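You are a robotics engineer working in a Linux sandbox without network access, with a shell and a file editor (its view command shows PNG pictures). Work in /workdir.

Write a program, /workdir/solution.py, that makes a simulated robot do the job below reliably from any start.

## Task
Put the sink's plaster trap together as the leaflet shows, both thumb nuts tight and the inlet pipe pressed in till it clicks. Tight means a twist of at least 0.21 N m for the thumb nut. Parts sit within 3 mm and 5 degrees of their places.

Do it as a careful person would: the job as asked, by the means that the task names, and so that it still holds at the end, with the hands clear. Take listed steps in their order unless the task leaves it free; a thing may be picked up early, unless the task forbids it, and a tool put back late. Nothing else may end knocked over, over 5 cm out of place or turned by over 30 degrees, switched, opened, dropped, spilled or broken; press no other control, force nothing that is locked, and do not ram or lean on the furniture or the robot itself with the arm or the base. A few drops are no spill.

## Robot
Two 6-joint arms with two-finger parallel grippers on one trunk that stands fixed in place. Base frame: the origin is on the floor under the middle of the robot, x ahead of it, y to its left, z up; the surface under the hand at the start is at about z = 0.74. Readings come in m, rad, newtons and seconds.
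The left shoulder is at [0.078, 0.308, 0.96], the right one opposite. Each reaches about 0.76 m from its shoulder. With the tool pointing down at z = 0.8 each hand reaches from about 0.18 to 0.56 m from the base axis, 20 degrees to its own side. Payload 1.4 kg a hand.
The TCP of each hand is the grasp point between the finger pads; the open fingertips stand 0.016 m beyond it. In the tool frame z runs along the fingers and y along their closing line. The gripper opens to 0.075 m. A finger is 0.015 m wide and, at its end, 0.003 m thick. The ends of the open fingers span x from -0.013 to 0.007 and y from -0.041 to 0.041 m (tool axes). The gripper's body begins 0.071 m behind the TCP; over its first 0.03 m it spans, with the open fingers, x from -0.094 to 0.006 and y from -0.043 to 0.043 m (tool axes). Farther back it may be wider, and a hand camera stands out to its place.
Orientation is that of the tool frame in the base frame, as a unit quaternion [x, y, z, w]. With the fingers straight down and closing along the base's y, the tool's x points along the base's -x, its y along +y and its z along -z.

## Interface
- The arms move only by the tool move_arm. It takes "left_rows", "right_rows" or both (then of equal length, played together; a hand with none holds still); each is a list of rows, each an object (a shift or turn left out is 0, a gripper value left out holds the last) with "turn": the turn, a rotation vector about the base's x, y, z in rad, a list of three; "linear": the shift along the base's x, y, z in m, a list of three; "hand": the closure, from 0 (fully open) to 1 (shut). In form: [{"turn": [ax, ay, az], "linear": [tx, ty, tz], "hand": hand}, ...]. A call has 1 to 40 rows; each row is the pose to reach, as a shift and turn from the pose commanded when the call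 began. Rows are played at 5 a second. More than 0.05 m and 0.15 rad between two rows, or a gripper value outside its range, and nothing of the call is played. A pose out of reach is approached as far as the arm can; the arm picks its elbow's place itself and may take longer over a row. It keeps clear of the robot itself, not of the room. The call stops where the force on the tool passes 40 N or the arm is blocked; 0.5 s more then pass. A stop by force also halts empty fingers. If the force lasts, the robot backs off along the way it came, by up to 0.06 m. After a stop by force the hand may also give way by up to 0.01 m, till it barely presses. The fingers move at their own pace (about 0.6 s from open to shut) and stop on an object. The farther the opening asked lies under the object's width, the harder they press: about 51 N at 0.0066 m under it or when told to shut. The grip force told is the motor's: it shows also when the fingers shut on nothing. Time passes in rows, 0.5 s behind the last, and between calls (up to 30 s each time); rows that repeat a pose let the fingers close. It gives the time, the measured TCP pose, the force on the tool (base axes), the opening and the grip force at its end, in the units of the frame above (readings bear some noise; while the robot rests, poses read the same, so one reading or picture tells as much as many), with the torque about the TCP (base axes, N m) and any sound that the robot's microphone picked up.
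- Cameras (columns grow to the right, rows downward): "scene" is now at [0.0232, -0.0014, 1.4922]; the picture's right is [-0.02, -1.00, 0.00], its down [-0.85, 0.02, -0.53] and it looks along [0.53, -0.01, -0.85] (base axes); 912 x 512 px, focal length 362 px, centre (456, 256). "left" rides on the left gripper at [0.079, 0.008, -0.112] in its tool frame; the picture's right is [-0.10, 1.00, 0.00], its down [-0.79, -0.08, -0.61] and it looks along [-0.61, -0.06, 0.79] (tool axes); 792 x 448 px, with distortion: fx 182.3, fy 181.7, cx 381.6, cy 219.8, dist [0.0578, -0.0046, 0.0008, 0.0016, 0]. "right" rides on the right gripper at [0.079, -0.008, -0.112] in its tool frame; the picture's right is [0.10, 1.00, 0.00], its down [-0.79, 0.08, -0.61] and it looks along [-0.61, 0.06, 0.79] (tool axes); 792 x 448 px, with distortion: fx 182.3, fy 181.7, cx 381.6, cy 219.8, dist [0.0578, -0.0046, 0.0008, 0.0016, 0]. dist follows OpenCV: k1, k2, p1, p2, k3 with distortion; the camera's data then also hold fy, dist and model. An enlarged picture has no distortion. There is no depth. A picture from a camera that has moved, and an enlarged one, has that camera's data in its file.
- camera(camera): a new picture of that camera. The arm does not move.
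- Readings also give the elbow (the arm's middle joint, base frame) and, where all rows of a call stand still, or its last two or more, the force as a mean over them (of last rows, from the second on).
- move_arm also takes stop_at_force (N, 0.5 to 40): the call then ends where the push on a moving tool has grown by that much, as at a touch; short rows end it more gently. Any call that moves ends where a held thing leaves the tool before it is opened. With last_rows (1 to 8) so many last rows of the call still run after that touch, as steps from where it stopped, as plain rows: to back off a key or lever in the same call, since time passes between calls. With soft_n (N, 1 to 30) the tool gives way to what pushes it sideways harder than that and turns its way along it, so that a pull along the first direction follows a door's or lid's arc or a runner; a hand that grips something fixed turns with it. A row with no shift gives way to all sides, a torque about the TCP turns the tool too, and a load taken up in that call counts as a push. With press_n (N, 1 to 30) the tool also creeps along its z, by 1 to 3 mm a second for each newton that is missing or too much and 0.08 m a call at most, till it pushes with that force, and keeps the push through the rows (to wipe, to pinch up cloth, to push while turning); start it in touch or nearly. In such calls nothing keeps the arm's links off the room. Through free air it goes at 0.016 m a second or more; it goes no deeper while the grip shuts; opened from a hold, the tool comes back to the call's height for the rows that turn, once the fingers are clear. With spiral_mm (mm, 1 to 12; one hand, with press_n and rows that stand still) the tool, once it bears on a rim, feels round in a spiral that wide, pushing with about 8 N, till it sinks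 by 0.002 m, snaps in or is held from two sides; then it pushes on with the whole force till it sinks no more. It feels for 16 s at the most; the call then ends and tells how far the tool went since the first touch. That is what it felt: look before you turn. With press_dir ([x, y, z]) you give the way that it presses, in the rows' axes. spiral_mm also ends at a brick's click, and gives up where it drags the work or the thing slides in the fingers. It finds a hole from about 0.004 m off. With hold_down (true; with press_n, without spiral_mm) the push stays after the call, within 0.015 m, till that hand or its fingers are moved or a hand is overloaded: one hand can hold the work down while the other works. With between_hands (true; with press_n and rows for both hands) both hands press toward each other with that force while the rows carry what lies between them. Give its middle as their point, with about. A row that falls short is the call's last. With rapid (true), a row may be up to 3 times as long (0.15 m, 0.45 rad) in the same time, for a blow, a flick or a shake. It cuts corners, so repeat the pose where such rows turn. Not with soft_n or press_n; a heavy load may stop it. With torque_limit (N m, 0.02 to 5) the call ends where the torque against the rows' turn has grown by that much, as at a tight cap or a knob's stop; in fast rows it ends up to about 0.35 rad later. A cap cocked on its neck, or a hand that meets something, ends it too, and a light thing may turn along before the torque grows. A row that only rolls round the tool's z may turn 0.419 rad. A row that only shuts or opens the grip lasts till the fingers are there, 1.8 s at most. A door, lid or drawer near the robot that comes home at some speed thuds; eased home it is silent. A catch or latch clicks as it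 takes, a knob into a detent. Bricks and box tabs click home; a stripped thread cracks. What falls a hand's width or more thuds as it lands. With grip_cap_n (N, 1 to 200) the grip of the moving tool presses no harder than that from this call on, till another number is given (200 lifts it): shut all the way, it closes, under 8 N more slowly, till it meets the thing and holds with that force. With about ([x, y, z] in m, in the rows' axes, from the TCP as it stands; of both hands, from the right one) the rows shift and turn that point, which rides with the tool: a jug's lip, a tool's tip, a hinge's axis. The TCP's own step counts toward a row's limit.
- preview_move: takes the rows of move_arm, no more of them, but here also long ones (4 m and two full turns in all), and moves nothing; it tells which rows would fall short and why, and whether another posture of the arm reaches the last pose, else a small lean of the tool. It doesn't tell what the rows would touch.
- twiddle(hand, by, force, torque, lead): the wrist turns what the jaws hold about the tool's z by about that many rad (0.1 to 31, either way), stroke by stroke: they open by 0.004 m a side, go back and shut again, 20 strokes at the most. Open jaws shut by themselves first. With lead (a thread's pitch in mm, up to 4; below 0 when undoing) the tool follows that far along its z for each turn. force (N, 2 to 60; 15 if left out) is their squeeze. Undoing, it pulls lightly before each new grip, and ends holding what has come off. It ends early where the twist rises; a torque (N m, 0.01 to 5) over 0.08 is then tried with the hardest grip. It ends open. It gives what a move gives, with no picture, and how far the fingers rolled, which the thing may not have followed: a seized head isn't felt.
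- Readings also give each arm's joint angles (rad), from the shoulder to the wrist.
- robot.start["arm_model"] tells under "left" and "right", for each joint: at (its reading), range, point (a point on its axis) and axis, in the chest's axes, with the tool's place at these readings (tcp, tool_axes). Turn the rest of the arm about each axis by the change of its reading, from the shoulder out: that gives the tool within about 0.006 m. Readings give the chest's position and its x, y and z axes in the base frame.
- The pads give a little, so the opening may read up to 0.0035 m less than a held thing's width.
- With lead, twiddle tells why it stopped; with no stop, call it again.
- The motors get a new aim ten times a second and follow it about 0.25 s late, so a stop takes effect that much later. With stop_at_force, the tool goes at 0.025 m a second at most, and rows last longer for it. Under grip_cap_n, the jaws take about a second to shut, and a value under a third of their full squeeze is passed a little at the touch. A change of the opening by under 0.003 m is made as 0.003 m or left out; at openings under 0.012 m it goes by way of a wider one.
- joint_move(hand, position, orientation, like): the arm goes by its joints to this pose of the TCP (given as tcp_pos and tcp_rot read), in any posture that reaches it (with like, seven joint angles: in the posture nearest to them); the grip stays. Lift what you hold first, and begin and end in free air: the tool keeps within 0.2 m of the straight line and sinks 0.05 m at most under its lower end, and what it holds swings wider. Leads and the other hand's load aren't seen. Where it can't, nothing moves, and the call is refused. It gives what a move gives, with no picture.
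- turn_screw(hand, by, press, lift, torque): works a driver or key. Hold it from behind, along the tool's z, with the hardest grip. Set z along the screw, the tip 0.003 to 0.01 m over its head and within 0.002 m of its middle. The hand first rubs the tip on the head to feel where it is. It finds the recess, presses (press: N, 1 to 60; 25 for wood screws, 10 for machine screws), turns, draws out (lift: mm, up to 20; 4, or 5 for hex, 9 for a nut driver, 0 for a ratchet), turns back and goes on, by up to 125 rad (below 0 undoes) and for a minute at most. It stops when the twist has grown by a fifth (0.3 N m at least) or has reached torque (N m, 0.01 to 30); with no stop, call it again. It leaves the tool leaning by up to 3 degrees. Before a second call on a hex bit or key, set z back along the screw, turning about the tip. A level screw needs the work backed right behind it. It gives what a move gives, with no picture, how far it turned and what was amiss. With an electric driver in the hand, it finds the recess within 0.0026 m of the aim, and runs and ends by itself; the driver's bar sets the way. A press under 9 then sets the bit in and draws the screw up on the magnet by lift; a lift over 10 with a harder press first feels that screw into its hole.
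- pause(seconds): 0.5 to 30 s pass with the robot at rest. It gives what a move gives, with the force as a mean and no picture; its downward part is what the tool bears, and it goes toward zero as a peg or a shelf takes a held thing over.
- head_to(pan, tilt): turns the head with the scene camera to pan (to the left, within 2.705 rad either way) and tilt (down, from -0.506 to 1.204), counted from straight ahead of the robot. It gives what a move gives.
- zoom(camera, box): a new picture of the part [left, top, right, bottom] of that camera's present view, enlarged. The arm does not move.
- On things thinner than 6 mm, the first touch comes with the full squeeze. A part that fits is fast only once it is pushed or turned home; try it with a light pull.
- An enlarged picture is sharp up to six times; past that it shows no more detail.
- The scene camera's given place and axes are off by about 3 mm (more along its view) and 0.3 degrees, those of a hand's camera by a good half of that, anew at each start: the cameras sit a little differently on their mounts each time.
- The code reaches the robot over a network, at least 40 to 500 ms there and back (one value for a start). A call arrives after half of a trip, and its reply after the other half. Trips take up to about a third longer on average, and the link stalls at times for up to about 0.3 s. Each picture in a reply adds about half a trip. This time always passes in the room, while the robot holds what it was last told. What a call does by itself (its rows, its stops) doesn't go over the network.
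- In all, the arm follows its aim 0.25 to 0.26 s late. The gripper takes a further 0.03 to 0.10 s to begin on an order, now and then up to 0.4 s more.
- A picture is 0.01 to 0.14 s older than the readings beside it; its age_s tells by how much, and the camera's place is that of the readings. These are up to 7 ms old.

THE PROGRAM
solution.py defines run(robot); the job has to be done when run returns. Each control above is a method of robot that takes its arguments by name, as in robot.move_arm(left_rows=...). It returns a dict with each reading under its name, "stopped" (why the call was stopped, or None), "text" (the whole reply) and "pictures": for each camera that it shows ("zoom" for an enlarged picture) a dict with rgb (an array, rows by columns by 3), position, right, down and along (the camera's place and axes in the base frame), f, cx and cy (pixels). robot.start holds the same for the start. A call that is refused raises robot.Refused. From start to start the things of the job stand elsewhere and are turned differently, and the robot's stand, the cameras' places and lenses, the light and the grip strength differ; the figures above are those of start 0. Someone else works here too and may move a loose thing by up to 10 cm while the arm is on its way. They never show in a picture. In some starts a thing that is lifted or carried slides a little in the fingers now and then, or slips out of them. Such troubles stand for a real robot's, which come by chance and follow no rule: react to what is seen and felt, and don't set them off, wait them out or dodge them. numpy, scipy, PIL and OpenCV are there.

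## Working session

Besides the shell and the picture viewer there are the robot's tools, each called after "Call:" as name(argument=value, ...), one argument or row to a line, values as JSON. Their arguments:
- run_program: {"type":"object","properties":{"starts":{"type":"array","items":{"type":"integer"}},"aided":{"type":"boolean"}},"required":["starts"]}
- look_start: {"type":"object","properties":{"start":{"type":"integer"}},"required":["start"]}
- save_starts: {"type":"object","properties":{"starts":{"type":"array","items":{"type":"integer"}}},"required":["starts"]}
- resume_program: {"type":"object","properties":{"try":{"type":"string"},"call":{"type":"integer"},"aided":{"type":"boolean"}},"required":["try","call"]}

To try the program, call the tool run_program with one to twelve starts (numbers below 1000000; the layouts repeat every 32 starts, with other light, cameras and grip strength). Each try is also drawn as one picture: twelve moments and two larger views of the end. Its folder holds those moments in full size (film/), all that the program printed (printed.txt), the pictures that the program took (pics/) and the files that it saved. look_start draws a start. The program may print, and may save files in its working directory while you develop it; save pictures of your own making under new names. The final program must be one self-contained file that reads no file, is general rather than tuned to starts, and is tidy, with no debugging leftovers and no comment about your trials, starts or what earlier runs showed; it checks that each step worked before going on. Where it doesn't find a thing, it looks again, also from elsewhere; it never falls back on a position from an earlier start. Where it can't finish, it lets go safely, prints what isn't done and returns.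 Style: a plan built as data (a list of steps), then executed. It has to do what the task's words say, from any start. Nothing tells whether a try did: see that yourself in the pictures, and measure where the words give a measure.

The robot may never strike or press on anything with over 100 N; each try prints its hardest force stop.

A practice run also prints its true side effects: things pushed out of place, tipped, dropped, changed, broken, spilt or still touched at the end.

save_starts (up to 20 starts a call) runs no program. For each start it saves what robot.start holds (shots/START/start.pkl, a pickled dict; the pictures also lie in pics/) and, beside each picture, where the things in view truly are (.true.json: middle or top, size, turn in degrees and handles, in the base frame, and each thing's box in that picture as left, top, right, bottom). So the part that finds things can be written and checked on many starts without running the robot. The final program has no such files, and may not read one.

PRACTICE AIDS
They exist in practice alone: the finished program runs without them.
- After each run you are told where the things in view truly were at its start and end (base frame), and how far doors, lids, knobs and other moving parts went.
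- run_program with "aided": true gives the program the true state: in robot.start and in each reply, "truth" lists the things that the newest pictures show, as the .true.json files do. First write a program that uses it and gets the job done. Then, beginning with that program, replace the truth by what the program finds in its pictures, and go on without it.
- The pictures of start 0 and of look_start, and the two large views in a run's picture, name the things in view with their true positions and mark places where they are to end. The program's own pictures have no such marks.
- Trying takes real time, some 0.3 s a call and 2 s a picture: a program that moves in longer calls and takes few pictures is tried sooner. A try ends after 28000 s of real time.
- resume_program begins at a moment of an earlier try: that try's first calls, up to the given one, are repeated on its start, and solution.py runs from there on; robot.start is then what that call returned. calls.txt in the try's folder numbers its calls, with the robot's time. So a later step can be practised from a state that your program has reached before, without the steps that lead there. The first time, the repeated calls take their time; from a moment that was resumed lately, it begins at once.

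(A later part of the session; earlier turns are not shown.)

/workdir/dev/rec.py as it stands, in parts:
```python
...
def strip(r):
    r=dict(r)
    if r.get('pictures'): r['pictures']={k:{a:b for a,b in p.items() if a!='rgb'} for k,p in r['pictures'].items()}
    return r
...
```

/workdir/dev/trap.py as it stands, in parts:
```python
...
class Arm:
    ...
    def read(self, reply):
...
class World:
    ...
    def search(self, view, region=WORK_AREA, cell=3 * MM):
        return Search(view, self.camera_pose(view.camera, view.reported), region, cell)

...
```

```bash
cd /workdir/runs; python3 - <<'EOF'
import re,glob
rows=[]
for d in sorted(glob.glob('03[4-68]_start*')+glob.glob('04[0-5]_start*')):
    try: L=open(d+'/log.txt').read().split('\n')
    except: continue
    for i,l in enumerate(L):
        m=re.search(r'HOP (\w+) (\w+) weir skew (\d+) take\((.*?)\) q\[(.*?)\]',l)
        if not m or int(m.group(3))<30: continue
        g=None;last=None;res='?'
        for k in range(i+1,min(i+80,len(L))):
            s=L[k].strip()
            if s.startswith('HOP') or (s.startswith('TROUBLE') and g is None): break
            if s.startswith('TROUBLE'): res+=' '+s[8:];break
            if s.startswith('slide') and g is None: last=s
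            if s.startswith('grip') and g is None: g=s
            if s.startswith('bear'): res=re.search(r'w [\d.]+',s).group(0)
            if s.startswith('ENTER'): break
        if g and last: rows.append((m.group(1)[0],int(m.group(3)),d[:3]+'_'+d[9:],m.group(2)[0],m.group(4),re.search(r'err \[.*?\]',last).group(0)[4:],re.search(r'err \[.*?\]',g).group(0)[4:],re.search(r'w [\d.]+',g).group(0),res[:44]))
for r in sorted(rows): print(*[re.sub(' +',' ',str(x)) for x in r])
EOF
```

```text
l 30 038_107 y 648.9 45.9 808.4 y-92.0 t60.3 [1.1 0.3 2.3] [-2.3 -3.3 2.4] w 10.1 w 8.9 lift the yellow weir sticks
l 30 038_43 y 654.3 49.4 808.4 y-92.3 t60.4 [ 1.1 -1.6 4.6] [-1.3 -0.2 -1.5] w 9.7 w 8.3 lift the yellow weir sticks
l 30 038_98 g 725.7 89.5 794.1 y-96.1 t67.9 [-3.5 0.8 -3.4] [-3.6 -0.8 -0.4] w 10.6 w 3.8
l 30 041_43 y 653.9 49.4 808.4 y-92.3 t60.4 [ 0.6 -0.7 1.1] [-1.4 -1.9 1.5] w 9.2 w 3.7
l 30 042_107 y 648.9 45.9 808.4 y-92.0 t60.3 [-0.1 -0.8 3.4] [-3.4 -2. -1.2] w 8.3 w 3.9
l 30 045_171 y 646.1 49.3 808.4 y-92.2 t60.3 [-0.2 0.1 -0.8] [-3.2 -3.6 1.7] w 9.9 w 4.0
l 30 045_203 y 657.6 50.0 808.4 y-90.2 t59.4 [ 1. -1.5 4.7] [-4.2 -1.1 -1.8] w 9.6 w 4.0
l 33 034_43 y 648.4 48.2 806.2 y-95.7 t55.0 [-3.3 -0.6 2.4] [-11.9 0.4 0.3] w 7.9 ?
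l 33 035_43 b 703.9 58.0 813.3 y-81.2 t68.7 [ 0.2 -0.5 4.8] [-3. -1.3 -2.7] w 10.0 ? lift the blue weir is not in the fingers
l 36 034_38 g 738.8 44.4 795.1 y-90.5 t61.9 [ 6.4 -1.2 17.9] [-3.9 -4.1 -0.7] w 9.9 ?
l 36 034_43 b 693.2 49.1 814.6 y-90.9 t65.7 [ 2.9 -0.4 12.8] [-1.1 -2. 5.9] w 10.0 ?
l 36 035_75 b 693.2 47.5 814.9 y-87.1 t64.2 [0.4 0.3 3.2] [-2.9 -2. -1.2] w 9.5 ?
l 36 038_102 g 726.1 47.0 793.9 y-102.3 t70.4 [-0.3 -0.9 2.7] [-3.3 -4.7 2.9] w 10.7 w 3.7
l 39 034_34 g 736.8 45.0 794.3 y-90.9 t66.8 [ 4.3 -1.8 10.4] [-6.9 -6.4 -1.2] w 13.1 ?
l 39 035_43 b 700.8 48.6 815.7 y-82.8 t59.1 [-2.4 -0.8 -0. ] [-2.2 -1.1 0.4] w 11.1 ? lift the blue weir is not in the fingers
l 39 035_70 g 732.2 47.2 795.0 y-90.4 t63.1 [-1.6 1.4 -1.6] [-5.8 -3.6 -0.4] w 12.6 ?
l 39 038_102 g 729.7 46.8 795.0 y-90.2 t62.9 [2.8 1.5 2.6] [-2. -2. 2.1] w 11.0 w 9.5 lift the green weir sticks
l 39 038_102 g 729.9 41.3 794.9 y-92.9 t64.3 [1.4 2.1 2.5] [ 3. -2. 15.2] w 0.0 ? take the fingers miss the green weir
l 39 038_43 b 693.9 49.0 814.0 y-96.5 t69.2 [-0.1 0.4 0.9] [-2.9 -1.5 1.4] w 11.5 w 10.0 lift the blue weir sticks
l 39 041_102 g 729.1 46.8 795.0 y-90.5 t63.1 [ 1.1 -0.1 2.3] [-2.5 -5.2 1.5] w 12.3 w 3.7 bear the left arm does not reach the p
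l 39 041_107 b 687.6 45.3 814.4 y-90.6 t66.7 [ 0. -0.3 0.3] [-2.1 -3.2 1.9] w 11.0 w 0.0 bear the left arm does not reach the p
l 39 045_166 g 734.5 44.7 795.1 y-89.5 t62.6 [-0.1 -0.2 1.4] [-4.4 -6. 1.3] w 13.3 w 3.6
l 39 045_198 g 735.5 44.1 795.0 y-89.9 t62.8 [-0.4 1.2 -1.1] [-5.3 -3.8 -0.5] w 13.2 w 4.0
l 39 045_203 b 696.6 49.5 814.4 y-91.9 t67.2 [-0. -1.1 1.2] [-4. -4.4 -1. ] w 13.2 w 4.0
l 39 045_91 g 734.4 62.2 795.3 y-85.6 t60.7 [ 1.2 -0.6 1.5] [-3.4 -6.8 2.5] w 11.5 w 3.6
l 42 038_43 g 716.7 97.4 815.6 y-85.3 t59.8 [ 1.1 -5.4 13.9] [-0.8 -1.5 1. ] w 0.0 ? take the fingers miss the green weir
l 42 041_130 g 736.1 41.3 794.8 y-90.4 t64.3 [ 1.9 -0.1 1.3] [-6.1 -8.2 3. ] w 14.3 w 0.0 lift the green weir is not in the fing
l 42 042_130 g 735.8 41.3 794.9 y-89.8 t64.2 [-1.1 0.5 -0.7] [-4.7 -4.4 -1. ] w 14.5 w 3.7
l 42 045_162 g 730.2 50.1 794.8 y-90.3 t64.2 [ 0.5 -0.5 2.2] [-3.2 -5.3 2.3] w 12.5 w 3.5
l 42 045_194 g 734.3 46.6 794.9 y-89.1 t63.6 [-1.1 0.3 -1.1] [-5.7 -6. 0.2] w 13.8 w 3.9
l 42 045_59 g 738.5 44.7 794.9 y-90.0 t64.1 [0.9 0.1 2.8] [-5. -7.2 3.1] w 13.7 w 3.7
l 45 035_66 g 735.4 35.4 795.1 y-91.1 t62.2 [ 0.7 -0.3 3. ] [-4.8 -5. 0. ] w 15.4 ?
r 30 035_43 b 697.7 -46.8 816.4 y87.6 t53.2 [-0.3 -0.1 -0.5] [-14. 2.6 -4.9] w 7.3 ?
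r 30 038_107 b 688.6 -47.7 815.5 y90.4 t59.6 [-0.1 1.4 0.8] [-5.3 5.8 2. ] w 9.8 w 3.9
r 30 038_75 b 689.4 -45.4 816.1 y90.4 t54.9 [ 0.3 -0. 1.3] [-7.3 5.7 -0.2] w 9.0 w 3.9
r 30 041_107 b 691.4 -58.1 816.3 y89.2 t54.2 [-0.2 -1.4 -1.7] [-16.2 2.1 -5.8] w 6.2 w 3.9
r 30 042_134 b 695.4 -41.5 815.4 y91.3 t59.9 [ 0.3 -1.1 1.3] [-12.2 4.1 -4.7] w 6.7 w 3.8
r 33 038_98 b 695.1 -49.9 815.3 y90.8 t60.9 [2.2 0.4 5.8] [-7.6 3.1 -2.3] w 10.6 w 3.8
r 33 041_98 b 695.8 -49.7 815.3 y90.8 t61.0 [-0.1 1.4 -1.9] [-7. 6.1 -2.5] w 11.4 w 0.0 lift the blue weir is not in the finge
r 33 042_107 b 697.5 -46.8 817.1 y85.8 t46.4 [0.7 0.1 1.1] [-7.6 2.8 1.2] w 9.7 w 3.9
r 33 042_139 y 706.8 -41.1 807.7 y85.5 t46.2 [-0.9 -0.6 -2.7] [-13. 3.1 1.2] w 8.7 w 3.9
r 36 034_11 b 710.3 -46.3 819.5 y90.2 t51.8 [ -3.6 0.5 -10.4] [-12.9 5.7 0.2] w 11.6 ?
r 36 038_107 g 724.6 -47.6 793.3 y101.3 t70.0 [ 0.3 -0.6 2.6] [-3.7 5.2 3.1] w 10.3 w 3.7
r 36 038_43 b 692.6 -42.1 819.6 y91.3 t52.8 [ 0.7 -0.3 5.5] [-4.7 0.5 -0.5] w 10.6 w 3.9
r 36 038_43 b 693.5 -48.3 819.8 y91.5 t52.8 [-0.9 -0.7 0.7] [-5.8 3.6 -0. ] w 10.6 w 7.6 lift the blue weir is not in the finge
r 36 042_43 g 728.0 -26.7 794.5 y92.6 t66.4 [-1.3 -0.3 -1.6] [-4. 1.3 -1.7] w 9.0 w 3.9
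r 36 043_27 g 738.1 -52.6 795.2 y89.9 t61.6 [0.8 0.8 1.7] [ 1.5 3.9 10.3] w 8.4 w 3.8
r 39 035_43 g 732.0 -43.7 795.0 y90.6 t63.2 [ 3. -0.6 5.9] [-3.8 1.6 -0.3] w 11.1 ?
r 39 038_107 g 726.9 -47.0 795.7 y89.8 t58.5 [2.7 2.8 5.1] [ 6. 3.6 20.4] w 0.0 ? take the fingers miss the green weir
r 39 041_107 g 726.9 -47.0 795.7 y89.7 t58.5 [ 1.2 -0.6 1.6] [-5.3 6.7 0.5] w 8.2 w 0.0 lift the green weir is not in the fing
r 39 041_43 g 732.1 -43.7 794.3 y98.1 t67.1 [-0.7 0.3 -0.8] [-5.2 5.1 -1.8] w 12.4 w 3.9
r 39 041_75 g 728.2 -45.2 795.0 y90.1 t63.0 [ 1.1 1.1 -0.1] [-3.8 8.6 0.2] w 11.5 w 3.9
r 39 042_43 g 732.2 -43.5 795.6 y90.2 t58.8 [ 0. -0.6 -2. ] [-5.4 4.2 -1.7] w 7.5 w 0.0 lift the green weir is not in the fing
r 39 045_171 g 724.3 -43.8 795.1 y89.6 t62.5 [ 1.1 -1.1 2.2] [-3.6 5. 3.3] w 9.9 w 3.6
r 39 045_203 g 731.7 -19.9 794.6 y95.6 t65.8 [0.8 1. 3.1] [-1.1 4.4 4.7] w 8.9 w 0.0 lift the green weir is not in the fing
r 39 045_203 g 735.9 -43.2 795.0 y90.0 t62.9 [-0.5 -0.2 -3.4] [-7.3 6.7 -2.9] w 8.6 w 0.0 lift the green weir is not in the fing
r 42 038_43 g 731.8 -42.9 799.8 y86.2 t51.7 [ 2.5 -0.5 6.3] [ 4.1 0.5 10.4] w 0.0 ? take the fingers miss the green weir
r 42 041_107 g 722.6 -18.3 794.4 y96.1 t67.5 [-1. 0.3 -0. ] [-2.2 3. 1.1] w 11.8 w 0.0 lift the green weir is not in the fing
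r 42 042_134 g 733.6 -40.6 794.9 y90.2 t64.2 [ 1.6 -0.8 1.7] [-4.2 6.9 2.9] w 10.9 w 3.8
r 42 042_98 g 733.7 -49.4 795.5 y89.9 t60.3 [-0.4 0.4 -2. ] [-7. 7.3 0.4] w 10.3 w 3.8
r 42 045_203 g 736.9 -1.9 800.0 y89.9 t59.1 [ 0.9 -0.4 2.6] [-1.3 -1.5 -5. ] w 0.0 ? take the fingers miss the green weir
r 42 045_91 g 728.0 -41.7 795.7 y94.5 t59.5 [1.9 0.3 1.4] [-5.1 -0.3 3.7] w 7.6 w 0.0 lift the green weir is not in the fing
r 45 038_75 g 727.5 -44.3 799.0 y90.0 t57.3 [-0.7 0.9 2.4] [-4. 3.6 -0.2] w 12.3 w 3.7
r 45 038_98 g 733.2 -49.1 795.3 y89.8 t61.8 [-0.6 1.8 2.7] [-4.1 7.8 3.5] w 13.3 w 0.0 lift the green weir is not in the fing
```

```bash
cd /workdir; cat src/b_shapes.py src/d_belief.py
```

```text
# ---------------------------------------------------------------- shapes

ROUND = 24


class Shape:
    """Solids, which hide and obstruct things, and edges, which show in pictures. Built in mm."""

    def __init__(self, step=4, middle=(0, 0, 0), symmetry=1):
        self.step, self.middle = step * MM, np.array(middle) * MM
        self.symmetry = symmetry
        self.boxes, self.tubes, self.lines, self.circles = [], [], [], []
        self.marks = {}
        self.clouds = {}

    def turn_between(self, A, B):
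        """The angle between two poses, leaving out turns that make no difference to the shape."""
        if self.symmetry == ROUND:
            return tilt_of(inv(A) @ B)
        return min(gap(A @ spin(Z, 2 * np.pi * k / self.symmetry), B)[1] for k in range(self.symmetry))

    def line(self, a, b):
        self.lines.append((np.array(a) * MM, np.array(b) * MM))

    def outline(self, *corners):
        for a, b in zip(corners, corners[1:] + corners[:1]):
            self.line(a, b)

    def wire(self, x, y, z):
        for i, j in product((0, 1), repeat=2):
            self.line((x[0], y[i], z[j]), (x[1], y[i], z[j]))
            self.line((x[i], y[0], z[j]), (x[i], y[1], z[j]))
            self.line((x[i], y[j], z[0]), (x[i], y[j], z[1]))

    def box(self, x, y, z, edges=True):
        self.boxes.append(np.sort([x, y, z], 1).T * MM)
        if edges:
            self.wire(x, y, z)

    def circle(self, centre, axis, radius):
        self.circles.append((np.array(centre) * MM, axis, radius * MM))

    def tube(self, foot, axis, length, radius, bore=0.0, rims=(0, 1), mouths=()):
        """A cylinder; rims and mouths name the ends whose outer and inner circles show."""
        self.tubes.append((np.array(foot) * MM, axis, length * MM, radius * MM, bore * MM))
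        for ends, r in ((rims, radius), (mouths, bore)):
            for end in ends:
                self.circle(foot + np.eye(3)[axis] * length * end, axis, r)

    def mark(self, colour, points):
        """Points at which a picture should show the given colour class."""
        self.marks[colour] = np.array(list(points), float) * MM

    def edges(self, eye, step):
        """Points along the edges and outlines that can be seen from eye, with their directions."""
        lines = list(self.lines)
        for foot, axis, length, radius, _ in self.tubes:
            along = np.eye(3)[axis]
            out = (eye - foot) * (1 - along)
            ratio = min(radius / np.linalg.norm(out), 0.999)
            out /= np.linalg.norm(out)
            for side in (-1, 1):
                p = foot + radius * (out * ratio + side * np.cross(along, out) * np.sqrt(1 - ratio ** 2))
                lines.append((p, p + along * length))
        a, b = np.array(lines).transpose(1, 0, 2)
        length = np.linalg.norm(b - a, axis=1)
        count = np.rint(length / step).astype(int)
        which = np.repeat(np.arange(len(a)), count)
        share = (np.arange(len(which)) - (np.cumsum(count) - count)[which] + 0.5) / count[which]
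        points = [a[which] + share[:, None] * (b - a)[which]]
        directions = [((b - a) / length[:, None])[which]]
        for centre, axis, radius in self.circles:
            angle = np.linspace(0, 2 * np.pi, max(8, int(2 * np.pi * radius / step)), endpoint=False)
            radial = np.roll(np.stack([0 * angle, np.cos(angle), np.sin(angle)], 1), axis, 1)
            points.append(centre + radius * radial)
            directions.append(np.cross(np.eye(3)[axis], radial))
        points, directions = np.vstack(points), np.vstack(directions)
        shown = ~self.hides(points, eye)
        return points[shown], directions[shown]

    def hides(self, points, eye):
        """Which of the points the solids hide from eye."""
        ray = eye - points
        far = np.linalg.norm(ray, axis=1)
        ray /= far[:, None]
        ray[np.abs(ray) < 1e-9] = 1e-9
        hidden = np.zeros(len(points), bool)
        if self.boxes:
            a, b = (np.array(self.boxes).transpose(1, 0, 2)[:, :, None] - points) / ray
            inside = (np.minimum(np.maximum(a, b).min(2), far) - np.maximum(np.minimum(a, b).max(2), 0))
            hidden |= (inside > 0.3 * MM).any(0)
        for foot, axis, length, radius, bore in self.tubes:
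            p, flat = points - foot, 1 - np.eye(3)[axis]
            a, b = -p[:, axis] / ray[:, axis], (length - p[:, axis]) / ray[:, axis]
            A, B, C = ray ** 2 @ flat, (ray * p) @ flat, p ** 2 @ flat
            root = np.sqrt(np.maximum(B * B - A * (C - (radius - 0.1 * MM) ** 2), 0))
            enter = np.maximum(np.maximum(np.minimum(a, b), (-B - root) / A), 0)
            leave = np.minimum(np.minimum(np.maximum(a, b), (-B + root) / A), far)
            widest = np.maximum(A * enter ** 2 + 2 * B * enter, A * leave ** 2 + 2 * B * leave) + C
            hidden |= (leave - enter > 0.3 * MM) & (widest > (bore + 0.1 * MM) ** 2)
        return hidden

    def cloud(self, step):
        """Points all over the surface of the solids."""
        if step not in self.clouds:
            def spread(a, b):
                return np.linspace(a, b, int(np.ceil(abs(b - a) / step)) + 1)
            points = []
            for low, high in self.boxes:
                grid = np.array(list(product(*map(spread, low, high))))
                points.append(grid[((grid == low) | (grid == high)).any(1)])
            for foot, axis, length, radius, bore in self.tubes:
                for r in spread(bore, radius):
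                    angle = np.linspace(0, 2 * np.pi, max(8, int(2 * np.pi * r / step)), endpoint=False)
                    for h in spread(0, length):
                        ring = np.stack([h + 0 * angle, r * np.cos(angle), r * np.sin(angle)], 1)
                        points.append(foot + np.roll(ring, axis, 1))
            self.clouds[step] = np.vstack(points)
        return self.clouds[step]


def ring_of(radius, z, count=8, x=0):
    return [(x + radius * np.cos(a), radius * np.sin(a), z)
            for a in np.arange(count) * 2 * np.pi / count]


SLOTS = {"blue": -28, "yellow": 13, "green": 54}
WEIR_HEIGHTS = {"blue": 76, "yellow": 66, "green": 56}
RACK_SLOTS = (-40, 0, 40)
FLOOR, RIM, STUD_TOP, STUD_Y, INLET_X, RACK_FLOOR = 4, 84, 104, 64, -62, 6
LID_THICKNESS, COLLAR_TOP, NUT_HEIGHT = 4, 20, 16


def tank_shape():
    """Origin under the middle of the body, x towards the outlet."""
    s = Shape(5, (0, 0, 60))
    s.wire((-96.7, 96.7), (-51.7, 51.7), (0.3, 83.6))
    s.wire((-93.1, 93.1), (-48.1, 48.1), (FLOOR, 83.6))
    s.box((-96.7, 96.7), (-51.7, 51.7), (0.3, FLOOR), edges=False)
    for side in (-1, 1):
        s.box((side * 93.1, side * 96.7), (-51.7, 51.7), (0.3, 83.6), edges=False)
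        s.box((-96.7, 96.7), (side * 48.1, side * 51.7), (0.3, 83.6), edges=False)
        s.box((-13.6, 13.6), (side * 51.7, side * 75.5), (72.5, 83.5))
        s.tube((0, side * STUD_Y, 83.5), 2, STUD_TOP - 83.5, 2.3, rims=(1,))
        for slot, face in product(SLOTS.values(), (-1, 1)):
            s.box((slot + 3 * face, slot + 7.1 * face), (side * 42.2, side * 48.1), (FLOOR, 76.3))
    s.tube((INLET_X, 0, FLOOR), 2, 9.4, 25.1, 21.5, rims=(1,), mouths=(1,))
    s.tube((96.7, 0, 52), 0, 12.2, 19.8)
    s.tube((108.9, 0, 52), 0, 15, 16, 12.6, mouths=(1,))
    s.outline((-48, -51.7, 25), (48, -51.7, 25), (48, -51.7, 45), (-48, -51.7, 45))
    s.mark("dark", product((-75, -45, -10, 30, 75), (-28, 0, 28), (RIM,)))
    return s


def weir_shape(colour, margin=0):
    """Origin under the middle, x across the plate."""
    height = WEIR_HEIGHTS[colour]
    s = Shape(3, (0, 0, height / 2), 2)
    s.box((-2.5 - margin, 2.5 + margin), (-47 - margin, 47 + margin), (-margin, height + margin))
    s.mark(colour, product((0,), (-40, -20, 0, 20, 40), (height - 1, height - 10, height - 25)))
    return s


def rack_shape():
    s = Shape(4, (0, 0, 10), 2)
    for x in ((-56, -43.1), (-36.9, -3.1), (3.1, 36.9), (43.1, 56)):
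        s.box(x, (-35.5, 35.5), (0, 21))
    return s


def basket_shape():
    s = Shape(2.5, (0, 0, 38), ROUND)
    s.tube((0, 0, 0), 2, 63, 21, rims=(0,))
    s.tube((0, 0, 63), 2, 13, 24, 18, mouths=(1,))
    s.mark("red", ring_of(21, 75, 12))
    return s


def lid_shape():
    """Origin under the middle, with the axes of the tank that it closes."""
    s = Shape(4, (0, 0, 8))
    s.box((-97, 97), (-52, 52), (0, LID_THICKNESS))
    for side in (-1, 1):
        s.box((-14, 14), (side * 52, side * 76), (0, LID_THICKNESS))
        s.circle((0, side * STUD_Y, LID_THICKNESS), 2, 3.8)
    s.box((-23, 43), (-6.2, 6.2), (LID_THICKNESS, 25.7))
    s.tube((INLET_X, 0, LID_THICKNESS), 2, COLLAR_TOP - LID_THICKNESS, 20.4, 16.5, mouths=(0, 1))
    s.mark("dark", [(x, 0, 16) for x in (-15, 0, 15, 35)] + ring_of(18.5, 14, 4, INLET_X)
           + list(product((-8, 8), (-66, 66), (LID_THICKNESS,))))
    s.mark("pale", product((-80, -35, 35, 80), (-40, 40), (LID_THICKNESS,)))
    return s


def nut_shape():
    s = Shape(1.5, (0, 0, NUT_HEIGHT / 2), ROUND)
    s.tube((0, 0, 0), 2, 4, 8, 3.3, rims=())
    s.tube((0, 0, 4), 2, NUT_HEIGHT - 4, 14, 3.3, mouths=(1,))
    s.mark("dark", ring_of(8, 4) + [(0, 0, 0)])
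    return s


def pipe_shape():
    """Origin in the middle of the narrow end, z towards the wide end."""
    s = Shape(2.5, (0, 0, 29), ROUND)
    s.tube((0, 0, 0), 2, 40, 16, 13.4, rims=(0,), mouths=(0,))
    s.tube((0, 0, 40), 2, 18, 21, 16, mouths=(1,))
    s.mark("pale", ring_of(8, 22, 4) + ring_of(8, 34, 4))
    return s


LEAFLET_LEAN = 29 * DEG


def leaflet_shape():
    """Origin in the middle of the lower edge, x along it, z up the leaning board."""
    s = Shape(12, (0, 0, 150))
    s.box((-210, 210), (0, 45), (0, 304), edges=False)
    s.outline((-210, 0, 0), (210, 0, 0), (210, 0, 304), (-210, 0, 304))
    s.outline((-201, 0, 7), (201, 0, 7), (201, 0, 273), (-201, 0, 273))
    s.line((-201, 0, 140), (201, 0, 140))
    s.line((0, 0, 7), (0, 0, 273))
    s.mark("pale", product((-190, -110, -90, -10, 10, 90, 110, 190), (0,), (16, 148)))
    return s


FINGER_STATIONS = ((16, -10, 5, 3), (6, -14, 7, 4), (-8, -26, 7, 8), (-25, -44, 7, 15),
                   (-42, -64, 7, 22), (-60, -92, 7, 28))


@cache
def hand_shape(opening, with_camera):
    """The gripper at an opening in mm, as blocks in the tool frame."""
    s, half = Shape(), opening / 2
    for side in (-1, 1):
        for (z1, *_), (z0, back, front, thick) in zip(FINGER_STATIONS, FINGER_STATIONS[1:]):
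            s.box((back, front), (side * (half - 0.5), side * (half + thick)), (z0, z1 + 1), False)
    s.box((-94, 10), (-half - 30, half + 30), (-75, -58), False)
    s.box((-94, 10), (-45, 45), (-101, -75), False)
    s.box((-78, -10), (-34, 34), (-275, -101), False)
    if with_camera:
        s.box((-10, 75), (-14, 14), (-136, -116), False)
        s.box((62, 101), (-24, 24), (-146, -110), False)
    return s


def link_shape(x, z):
    s = Shape()
    s.box(x, (-36, 36), z, False)
    return s


LINK_SHAPES = (link_shape((-36, 36), (0, 300)), link_shape((-90, 30), (-30, 260)),
               link_shape((-36, 36), (-30, 100)))


@cache
def finger_points(opening):
    """Points on the fingers at an opening in mm, close enough to feel out narrow gaps."""
    stations = np.array(FINGER_STATIONS, float)[::-1]
    points = []
    for z in (16, 10, 3, -5, -14, -24, -35, -47):
        back, front, thick = (np.interp(z, stations[:, 0], column) for column in stations.T[1:])
        for x in np.linspace(back, front, int((front - back) / 8) + 2):
            points += [(x, side * (opening / 2 + out), z) for side in (-1, 1) for out in (0, thick)]
    return np.array(points) * MM


@cache
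def palm_points(opening):
    points = hand_shape(opening, True).cloud(22 * MM)
    return points[points[:, 2] < -55 * MM]
# ---------------------------------------------------------------- what is known

def spread(shift, turn):
    """Standard deviations of a twist, from mm and degrees."""
    return np.r_[np.ones(3) * shift * MM, np.ones(3) * turn * DEG]


class Belief:
    """One Gaussian over blocks of six errors each: of cameras, of joints and of the parts' poses."""

    def __init__(self):
        self.slices, self.mean, self.covariance = {}, np.zeros(0), np.zeros((0, 0))

    def __getitem__(self, name):
        return self.mean[self.slices[name]]

    def forget(self, name, deviations, keep=0.0):
        """Let a block fall back, wholly or in part, to zero with the given deviations."""
        if name not in self.slices:
            self.slices[name] = slice(len(self.mean), len(self.mean) + 6)
            self.mean, self.covariance = np.pad(self.mean, (0, 6)), np.pad(self.covariance, (0, 6))
        block = self.slices[name]
        self.mean[block] *= keep
        self.covariance[block] *= keep
        self.covariance[:, block] *= keep
        self.doubt(name, deviations * np.sqrt(1 - keep ** 2))

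    def doubt(self, name, deviations):
        """Widen a block by six independent deviations, or along each row of a matrix."""
        block, rows = self.slices[name], np.diag(deviations) if np.ndim(deviations) == 1 else deviations
        self.covariance[block, block] += rows.T @ rows

    def jacobian(self, predict, names):
        """How the pose that predict() returns is twisted by the errors of the named blocks."""
        back, H = inv(predict()), np.zeros((6, len(self.mean)))
        for name, k in product(names, range(6)):
            i = self.slices[name].start + k
            self.mean[i] += 1e-6
            D = (back @ predict()) / 1e-6
            self.mean[i] -= 1e-6
            H[:, i] = D[0, 3], D[1, 3], D[2, 3], D[2, 1], D[0, 2], D[1, 0]
        return H

    def uncertainty(self, predict, names):
        H = self.jacobian(predict, names)
        return H @ self.covariance @ H.T

    def learn(self, predict, names, fit):
        """Iterated Kalman update with a fit of the pose that predict() returns."""
        before = self.mean.copy()
        for _ in range(3):
            H = self.jacobian(predict, names)
            gain = self.covariance @ H.T @ inv(fit.information @ H @ self.covariance @ H.T + np.eye(6))
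            miss = H @ (self.mean - before) - untwist(inv(fit.C) @ predict())
            self.mean = before + gain @ (fit.information @ miss + fit.pull)
        self.covariance -= gain @ fit.information @ H @ self.covariance
        self.covariance = (self.covariance + self.covariance.T) / 2


class Part:
    """A thing with a pose on the table (parent None), in a hand or on another part.
    One that sways can lean about its y axis while it stands on the table."""

    def __init__(self, belief, name, shape, rests, sway=0.0):
        self.belief, self.name, self.shape, self.rests, self.sway = belief, name, shape, rests, sway
        self.parent = self.local = self.pivot = None
        self.missed_at = []

    def put(self, T, deviations, parent=None, pivot=None):
        """Start anew from a pose; its errors are along the parent's axes and about the pivot."""
        self.parent = parent
        self.local = T if parent is None else inv(parent.pose()) @ T
        self.pivot = apply(self.local, self.shape.middle) if pivot is None else pivot
        self.belief.forget(self.name, deviations)
        self.loosen()

    def loosen(self, deviations=np.zeros(6)):
        """Allow that it has moved or swayed unseen."""
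        self.belief.doubt(self.name, deviations)
        if self.parent is None:
            axis = self.local[:3, 1] * self.sway
            self.belief.doubt(self.name, np.r_[np.cross(axis, self.pivot - self.local[:3, 3]), axis][None])

    def lose(self):
        self.parent = self.local = None

    def root(self):
        """The part on which this one sits, or else itself."""
        return self.parent if isinstance(self.parent, Part) else self

    def known(self):
        return self.root().local is not None

    def relative(self):
        error = self.belief[self.name]
        return pose(self.pivot + error[:3], error[3:]) @ shifted(self.local, -self.pivot)

    def pose(self):
        return self.relative() if self.parent is None else self.parent.pose() @ self.relative()

    def steadied(self):
        """Its pose without the sway, which the fingers take out as they shut."""
        T = self.pose()
        return pose(T[:3, 3], Z * yaw_of(T)) if self.parent is None and tilt_of(T) < 4 * self.sway else T

    def middle(self):
        return apply(self.pose(), self.shape.middle)

    def misses(self):
        """How often a hand's camera has looked for it in vain where it is now thought to be."""
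        return sum(np.linalg.norm(place - self.middle()) < 0.03 for place in self.missed_at)

    def blocks(self):
        return [self.name] + ([] if self.parent is None else self.parent.blocks())
```

```bash
cd /workdir; cat src/a_geometry.py src/c_vision.py
```

```text
"""Assemble the plaster trap: weirs, strainer basket, lid, thumb nuts and inlet pipe.

Parts are found and measured by fitting their edges to the pictures. Every carry is planned
against a height map of the table, and every fit is aimed by looking at the held part and
its seat in the same pictures. Lengths are in metres unless a name or a docstring says mm.
"""
import re
from contextlib import suppress
from dataclasses import dataclass, field, replace
from functools import cache
from itertools import product

import cv2
import numpy as np
from scipy import ndimage
from scipy.spatial import distance
from scipy.spatial.transform import Rotation

MM = 0.001
DEG = np.pi / 180
TABLE = 0.74
X, Y, Z = np.eye(3)


class Trouble(Exception):
    """A step could not be carried out as planned."""


# ---------------------------------------------------------------- rigid motions

def pose(shift=(0, 0, 0), turn=(0, 0, 0)):
    """Homogeneous transform from a shift and a rotation vector."""
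    T = np.eye(4)
    T[:3, :3] = cv2.Rodrigues(np.array(turn, float))[0]
    T[:3, 3] = shift
    return T


def spin(axis, angle):
    """A turn about an axis through the origin, or a stack of them for an array of angles."""
    x, y, z = axis
    K = np.array([[0, -z, y, 0], [z, 0, -x, 0], [-y, x, 0, 0], [0, 0, 0, 0]])
    angle = np.asarray(angle, float)[..., None, None]
    return np.eye(4) + np.sin(angle) * K + (1 - np.cos(angle)) * (K @ K)


def from_axes(x, y, z, origin):
    T = np.eye(4)
    T[:3] = np.column_stack([x, y, z, origin])
    u, _, v = np.linalg.svd(T[:3, :3])
    T[:3, :3] = u @ v
    return T


def inv(T):
    return np.linalg.inv(T)


def twist(x):
    return pose(x[:3], x[3:])


def untwist(T):
    return np.r_[T[:3, 3], Rotation.from_matrix(T[:3, :3]).as_rotvec()]


def apply(T, points):
    """Transform points by one pose or by a stack of poses."""
    points = np.asarray(points, float)
    shift = T[..., None, :3, 3] if points.ndim > 1 else T[..., :3, 3]
    return points @ np.swapaxes(T[..., :3, :3], -1, -2) + shift


def shifted(T, by):
    T = T.copy()
    T[..., :3, 3] += by
    return T


def gap(A, B):
    """Distance and angle between two poses."""
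    x = untwist(inv(A) @ B)
    return np.linalg.norm(x[:3]), np.linalg.norm(x[3:])


def between(A, B, share):
    turn = Rotation.from_matrix(B[:3, :3] @ A[:3, :3].T).as_rotvec()
    T = pose(turn=turn * share) @ A
    T[:3, 3] = A[:3, 3] + share * (B[:3, 3] - A[:3, 3])
    return T


def yaw_of(T):
    return np.arctan2(T[..., 1, 0], T[..., 0, 0])


def tilt_of(T):
    return np.arccos(np.clip(T[..., 2, 2], -1, 1))


def on_table(x, y, yaw=0.0):
    return pose((x, y, TABLE), Z * yaw)


# ---------------------------------------------------------------- arm kinematics

BASE = np.array([0.06, -0.3, 0.96])
SHOULDER, UPPER_ARM, WRIST_LINK = 0.02, 0.264, 0.074
FOREARM, FOREARM_BEND = np.hypot(0.06, 0.245), np.arctan2(0.06, 0.245)
TCP_OFFSET = np.array([0.044, 0.0, 0.1663])
JOINT_MIN = np.array([-2.583, -1.536, 0.035, -1.536, 0.035, -2.059])
JOINT_MAX = np.array([3.019, 2.059, 3.054, 1.536, 3.107, 2.059])
DECK_CORNER = np.array([0.162, 0.848])
HAND_BALLS = np.array([(-29, 0, -54, 78), (86, 0, -110, 28), (-44, 0, -200, 80)]) * MM
MIRROR = np.diag([1.0, -1.0, 1.0, 1.0])
SIDES = ("left", "right")


def links(side, q):
    """Poses of the shoulder, elbow, wrist and tool for six joint angles, or for rows of them."""
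    q = np.transpose(q)
    shoulder = shifted(spin(Z, q[0]), BASE) @ shifted(spin(Y, q[1]), X * SHOULDER)
    elbow = shoulder @ shifted(spin(Y, q[2]), Z * UPPER_ARM)
    wrist = elbow @ shifted(spin(Y, q[3]), (-0.06, 0, 0.245))
    tool = wrist @ shifted(spin(X, q[4] - np.pi / 2), Z * WRIST_LINK) @ spin(Z, q[5]) @ pose(TCP_OFFSET)
    frames = np.array([shoulder, elbow, wrist, tool])
    return MIRROR @ frames @ MIRROR if side == "left" else frames


def forward(side, q):
    return links(side, q)[3]


def body_gap(T):
    """How far the right hand at T stays from the robot's deck and from its own shoulder."""
    balls = apply(T, HAND_BALLS[:, :3])
    deck = np.linalg.norm(np.maximum(balls[..., ::2] - DECK_CORNER, 0), axis=-1) - HAND_BALLS[:, 3]
    return np.minimum(deck.min(-1), np.linalg.norm(balls[..., 2, :] - BASE, axis=-1) - 0.19)


def inverse(side, T):
    """Joint angles for a tool pose (or a stack of them), and by what length it is within reach."""
    if side == "left":
        T = MIRROR @ T @ MIRROR
    R = T[..., :3, :3]
    centre = T[..., :3, 3] - R @ TCP_OFFSET - BASE
    heading = np.arctan2(centre[..., 1], centre[..., 0])
    c, s = np.cos(heading), np.sin(heading)
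    across = c[..., None] * R[..., 1, :] - s[..., None] * R[..., 0, :]
    pitch = np.arctan2(c * R[..., 0, 2] + s * R[..., 1, 2], R[..., 2, 2])
    pitch = np.where(pitch < -1, pitch + 2 * np.pi, pitch)
    out = np.hypot(centre[..., 0], centre[..., 1]) - SHOULDER - WRIST_LINK * np.sin(pitch)
    up = centre[..., 2] - WRIST_LINK * np.cos(pitch)
    reach = np.hypot(out, up)
    bend = np.arccos(np.clip(
        (reach ** 2 - UPPER_ARM ** 2 - FOREARM ** 2) / (2 * UPPER_ARM * FOREARM), -1, 1))
    shoulder = np.arctan2(out, up) - np.arctan2(
        FOREARM * np.sin(bend), UPPER_ARM + FOREARM * np.cos(bend))
    elbow = bend + FOREARM_BEND
    q = np.stack([heading, shoulder, elbow, pitch - shoulder - elbow,
                  np.arccos(np.clip(across[..., 2], -1, 1)),
                  np.arctan2(across[..., 0], across[..., 1])], -1)
    return q, np.minimum(UPPER_ARM + FOREARM - reach, body_gap(T))
# ---------------------------------------------------------------- pictures

DIRECTIONS = 8
COLOURS = ("dark", "pale", "red", "green", "blue", "yellow")


def ramp(value, low, high):
    return np.clip((value - low) / (high - low), 0, 1)


def edge_strength(slope, brightness):
    """How surely a slope of brightness per pixel is an edge, from 0 to 1."""
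    contrast = (slope / (0.012 * brightness + 1.2)) ** 2
    return contrast / (contrast + 2) * (contrast > 0.5)


def widen(image, radius, rows=True):
    size = 2 * int(round(radius)) + 1
    kernel = cv2.getStructuringElement(cv2.MORPH_ELLIPSE, (size, size)) if rows else np.ones((1, size))
    return cv2.blur(cv2.dilate(image, kernel), kernel.shape[::-1])


class View:
    """One picture without distortion, with the pose that its camera reported."""

    def __init__(self, camera, picture):
        self.camera = camera
        self.reported = from_axes(*(picture[key] for key in ("right", "down", "along", "position")))
        self.focal = picture["f"]
        self.centre = np.array([picture["cx"], picture["cy"]]) - 0.5
        self.rgb = cv2.GaussianBlur(np.asarray(picture["rgb"], np.float32), (0, 0), 0.8)
        self.size = np.array(self.rgb.shape[1::-1])

    def pixels(self, C, points):
        """Where points show that are given in a frame with the pose C before the camera."""
        p = apply(C, points)
        return p[..., :2] / np.maximum(p[..., 2:], 0.01) * self.focal + self.centre

    def shows(self, pixels, margin=4):
        return ((pixels > margin) & (pixels < self.size - 1 - margin)).all(-1)

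    def outline(self, shape, C, step):
        """Visible edge points of a shape, fewer where an edge is foreshortened, with their pixels and
        the edges' normals in the picture."""
        points, directions = shape.edges(inv(C)[:3, 3], step)
        pixels = self.pixels(C, points)
        along = self.pixels(C, points + directions * 1e-4) - pixels
        length = np.linalg.norm(along, axis=1) + 1e-12
        share = np.minimum(length / (0.6 * np.percentile(length, 90)), 1)
        kept = np.diff(np.floor(np.cumsum(share)), prepend=0) > 0
        return points[kept], pixels[kept], along[kept, ::-1] * (-1, 1) / length[kept, None]

    def edges_across(self, pixels, normals, reach):
        """Offsets and strengths of the edges on a line across each of the pixels."""
        steps = np.arange(-reach - 2, reach + 3)
        line = pixels[:, None] + normals[:, None] * steps[:, None]
        profile = 0
        for aside in (-2, 0, 2):
            spots = (line + normals[:, None, ::-1] * (-aside, aside)).astype(np.float32)
            profile += cv2.remap(self.rgb, spots, None, cv2.INTER_LINEAR,
                                 borderMode=cv2.BORDER_REPLICATE) / 3
        change = profile[:, 2:] - profile[:, :-2]
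        slope = np.sqrt(np.einsum("ijk,ijk->ij", change, change) / 12)
        before, here, after = slope[:, :-2], slope[:, 1:-1], slope[:, 2:]
        peak = (here >= before) & (here > after)
        offsets = steps[2:-2] + peak * 0.5 * (before - after) / np.minimum(before - 2 * here + after, -1e-6)
        return offsets, (peak * edge_strength(here, profile[:, 2:-2, 1])).astype(np.float32)

    def balanced(self):
        """The picture relative to the colour of the table, which is its commonest light one."""
        sample = self.rgb[::8, ::8].reshape(-1, 3)
        order = np.argsort(sample.min(1))
        return self.rgb / np.median(sample[order[len(order) * 6 // 10:len(order) * 9 // 10]], 0)

    def colours(self):
        """How well each pixel belongs to each of the colour classes."""
        r, g, b = self.balanced().transpose(2, 0, 1)
        light = (r + g + b) / 3 + 0.05
        return np.array([1 - ramp(light, 0.55, 0.9), ramp(light, 0.4, 0.7),
                         ramp((r - np.maximum(g, b)) / light, 0.25, 0.6),
                         ramp((g - np.maximum(r, b)) / light, 0.1, 0.3),
                         ramp((b - np.maximum(r, g)) / light, 0.2, 0.5),
                         ramp((np.minimum(r, g) - b) / light, 0.35, 0.7)], np.float32)

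    def slopes(self):
        """Edge strength and the direction of the edge's normal at each pixel."""
        dx, dy = (cv2.Sobel(self.rgb, cv2.CV_32F, *order, scale=1 / 8) for order in ((1, 0), (0, 1)))
        xx, yy, xy = (np.einsum("ijk,ijk->ij", a, b) / 3 for a, b in ((dx, dx), (dy, dy), (dx, dy)))
        return edge_strength(np.sqrt(xx + yy), self.rgb[..., 1]), np.arctan2(2 * xy, xx - yy) / 2


# ---------------------------------------------------------------- fitting a shape to a picture

@dataclass
class Fit:
    """A pose before the camera, what the edges tell about it, and how well they bear it out."""
    C: np.ndarray
    information: np.ndarray
    pull: np.ndarray
    support: float
    shown: float


def edge_model(view, shape, C, hidden):
    """The edge points in view, and how their pixels move across the edges with a twist of C."""
    points, pixels, normals = view.outline(shape, C, shape.step)
    p = apply(C, points)
    keep = view.shows(pixels) & (p[:, 2] > 0.03) & ~hidden(p)
    points, pixels, normals, p = points[keep], pixels[keep], normals[keep], p[keep]
    scale = view.focal / p[:, 2:]
    across = scale * np.c_[normals, -(normals * p[:, :2]).sum(1) / p[:, 2]] @ C[:3, :3]
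    blur = np.hypot(0.7, 0.25 * MM * scale)
    return pixels, normals, np.c_[across, np.cross(points, across)], blur, keep.mean()


def best_twist(view, pixels, normals, jacobian, blur, root):
    """Annealed random search for the twist, of covariance root @ root.T, that meets most edges."""
    rng = np.random.default_rng(0)
    some = rng.permutation(len(pixels))[:220]
    moves = (jacobian[some] @ root).astype(np.float32)
    spread = np.linalg.norm(moves, axis=1).mean()
    reach = int(min(170, 3 * spread + 5))
    strengths = view.edges_across(pixels[some], normals[some], reach)[1]
    starts = np.arange(len(some)) * (2 * reach + 1)
    guesses = np.vstack([np.zeros(6), rng.normal(size=(int(min(4000, 300 * spread)), 6))])
    finest = max(blur.mean(), 1)
    width = max(spread / 5, finest)
    while True:
        spots = np.clip(guesses.astype(np.float32) @ moves.T + (reach + 0.5), 0, 2 * reach).astype(np.int32)
        met = widen(strengths, width, rows=False).ravel()[spots + starts].mean(1)
        best = guesses[np.argsort(0.006 * (guesses ** 2).sum(1) - met)[:50]]
        if width <= finest:
            return root @ best[0]
        width = max(width / 1.5, finest)
        scatter = np.linalg.cholesky(inv(moves.T @ moves / len(some) / width ** 2 + np.eye(6)))
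        guesses = np.vstack([best, np.repeat(best, 30, 0) + rng.normal(size=(1500, 6)) @ scatter.T * 0.7])


def fit_edges(view, shape, expected, covariance, hidden):
    """Fit a shape that is expected at a pose before the camera; None where too little shows."""
    root = np.linalg.cholesky(covariance + 1e-12 * np.eye(6))
    prior, C = inv(root @ root.T), expected
    for share in (1.0, 0.25, 0, 0):
        pixels, normals, jacobian, blur, shown = edge_model(view, shape, C, hidden)
        if len(pixels) < 20:
            return None
        if share:
            C = C @ twist(best_twist(view, pixels, normals, jacobian, blur, root * share))
            continue
        offsets, strengths = view.edges_across(pixels, normals, int(6 * blur.mean() + 6))
        x, away, rows = np.zeros(6), untwist(inv(expected) @ C), np.arange(len(pixels))
        for slack in (2.0, 1.5, 1.2, 1.0, 1.0):
            weights = strengths * np.exp(-0.5 * ((offsets - (jacobian @ x)[:, None]) / (slack * blur)) ** 2)
            nearest = weights.argmax(1)
            weight, offset = weights[rows, nearest], offsets[rows, nearest]
            trust = weight / (0.6 * blur[:, 0]) ** 2 * min(1, 20 / (weight.sum() + 1e-9))
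            information = (jacobian.T * trust) @ jacobian
            x = np.linalg.solve(information + 0.4 * prior, (jacobian.T * trust) @ offset - 0.4 * prior @ away)
        C = C @ twist(x)
    chance = (strengths.mean(1) * 2.5 * blur[:, 0]).mean()
    pull = (jacobian.T * trust) @ (offset - jacobian @ x)
    return Fit(C, information, pull, weight.mean() - 0.5 * chance, shown)


def other_weir(view, shape, C, hidden):
    """Whether the top edge of a weir that was fitted shows the colour of another one."""
    (colour, marks), = shape.marks.items()
    top = marks[marks[:, 2] == marks[:, 2].max()]
    pixels = view.pixels(C, top)
    column, row = np.rint(pixels[view.shows(pixels) & ~hidden(apply(C, top))]).astype(int).T
    tint = dict(zip(COLOURS, view.colours()[:, row, column].sum(1)))
    return max(tint[other] for other in SLOTS) > max(tint[colour], 0.3 * len(row))


# ---------------------------------------------------------------- searching the table

class Search:
    """Looks for shapes on the table by sliding their colours and edges over one picture."""

    PAD = 160

    def __init__(self, view, camera_pose, region, cell=3 * MM):
        self.view, self.C, self.region, self.cell = view, inv(camera_pose), region, cell
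        middle = np.append(np.mean(region, 0), TABLE)
        radius = max(1, 0.7 * cell * view.focal / apply(self.C, middle)[2])
        strength, normal = view.slopes()
        layers = [widen(strength * np.cos(normal - k * np.pi / DIRECTIONS) ** 8, radius)
                  for k in range(DIRECTIONS)]
        layers = list(layers - 0.7 * np.mean(layers, 0)) + [widen(c, radius / 2) for c in view.colours()]
        self.layers = np.pad(np.array(layers, np.float32), ((0, 0), (self.PAD,) * 2, (self.PAD,) * 2))

    def index(self, pixels, layer=0):
        column, row = np.rint(pixels).astype(np.int32).T
        return (layer * self.layers.shape[1] + row) * self.layers.shape[2] + column

    def score(self, cells, template):
        return self.layers.take(cells[:, None] + template, mode="clip").mean(1)

    def candidates(self, shape, rests, count, tile=0.09):
        """The likeliest poses, best first; rests are the poses it can have at the table's origin."""
        grid = np.arange(-tile / 2, tile / 2, self.cell)
        shifts = np.array(list(product(grid, grid, [0])))
        corners = [np.arange(low + tile / 2, high + tile / 2, tile) for low, high in zip(*self.region)]
        found = []
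        for x, y in product(*corners):
            middle = apply(rests[0], shape.middle) * Z + (x, y, TABLE)
            pixels = self.view.pixels(self.C, middle + shifts)
            shown = np.flatnonzero(self.view.shows(pixels))
            cells, anchor = self.index(pixels[shown] + self.PAD), self.view.pixels(self.C, middle)
            for T in shifted(rests, (x, y, TABLE)) if len(shown) else ():
                tint = np.min([self.score(cells, self.index(
                    self.view.pixels(self.C @ T, points) - anchor, DIRECTIONS + COLOURS.index(colour)))
                    for colour, points in shape.marks.items()], 0)
                likely = np.flatnonzero(tint > 0.55)
                if len(likely):
                    _, pixels, normals = self.view.outline(shape, self.C @ T, 2.5 * shape.step)
                    layer = np.rint(np.arctan2(*normals.T[::-1]) / np.pi * DIRECTIONS).astype(int) % DIRECTIONS
                    score = np.zeros((len(grid),) * 2)
                    score.flat[shown[likely]] = self.score(cells[likely], self.index(pixels - anchor, layer)) * tint[likely]
                    peaks = np.flatnonzero((score == ndimage.maximum_filter(score, 7)) & (score > 0.12))
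                    found += [(score.flat[peak], shifted(T, shifts[peak])) for peak in peaks]
        found.sort(key=lambda item: -item[0])
        chosen = []
        for score, T in found:
            if all(np.linalg.norm(apply(T, shape.middle) - apply(U, shape.middle)) > 4 * self.cell
                   or shape.turn_between(T, U) > 40 * DEG for _, U in chosen):
                chosen.append((score, T))
            if len(chosen) == count:
                break
        return chosen
```

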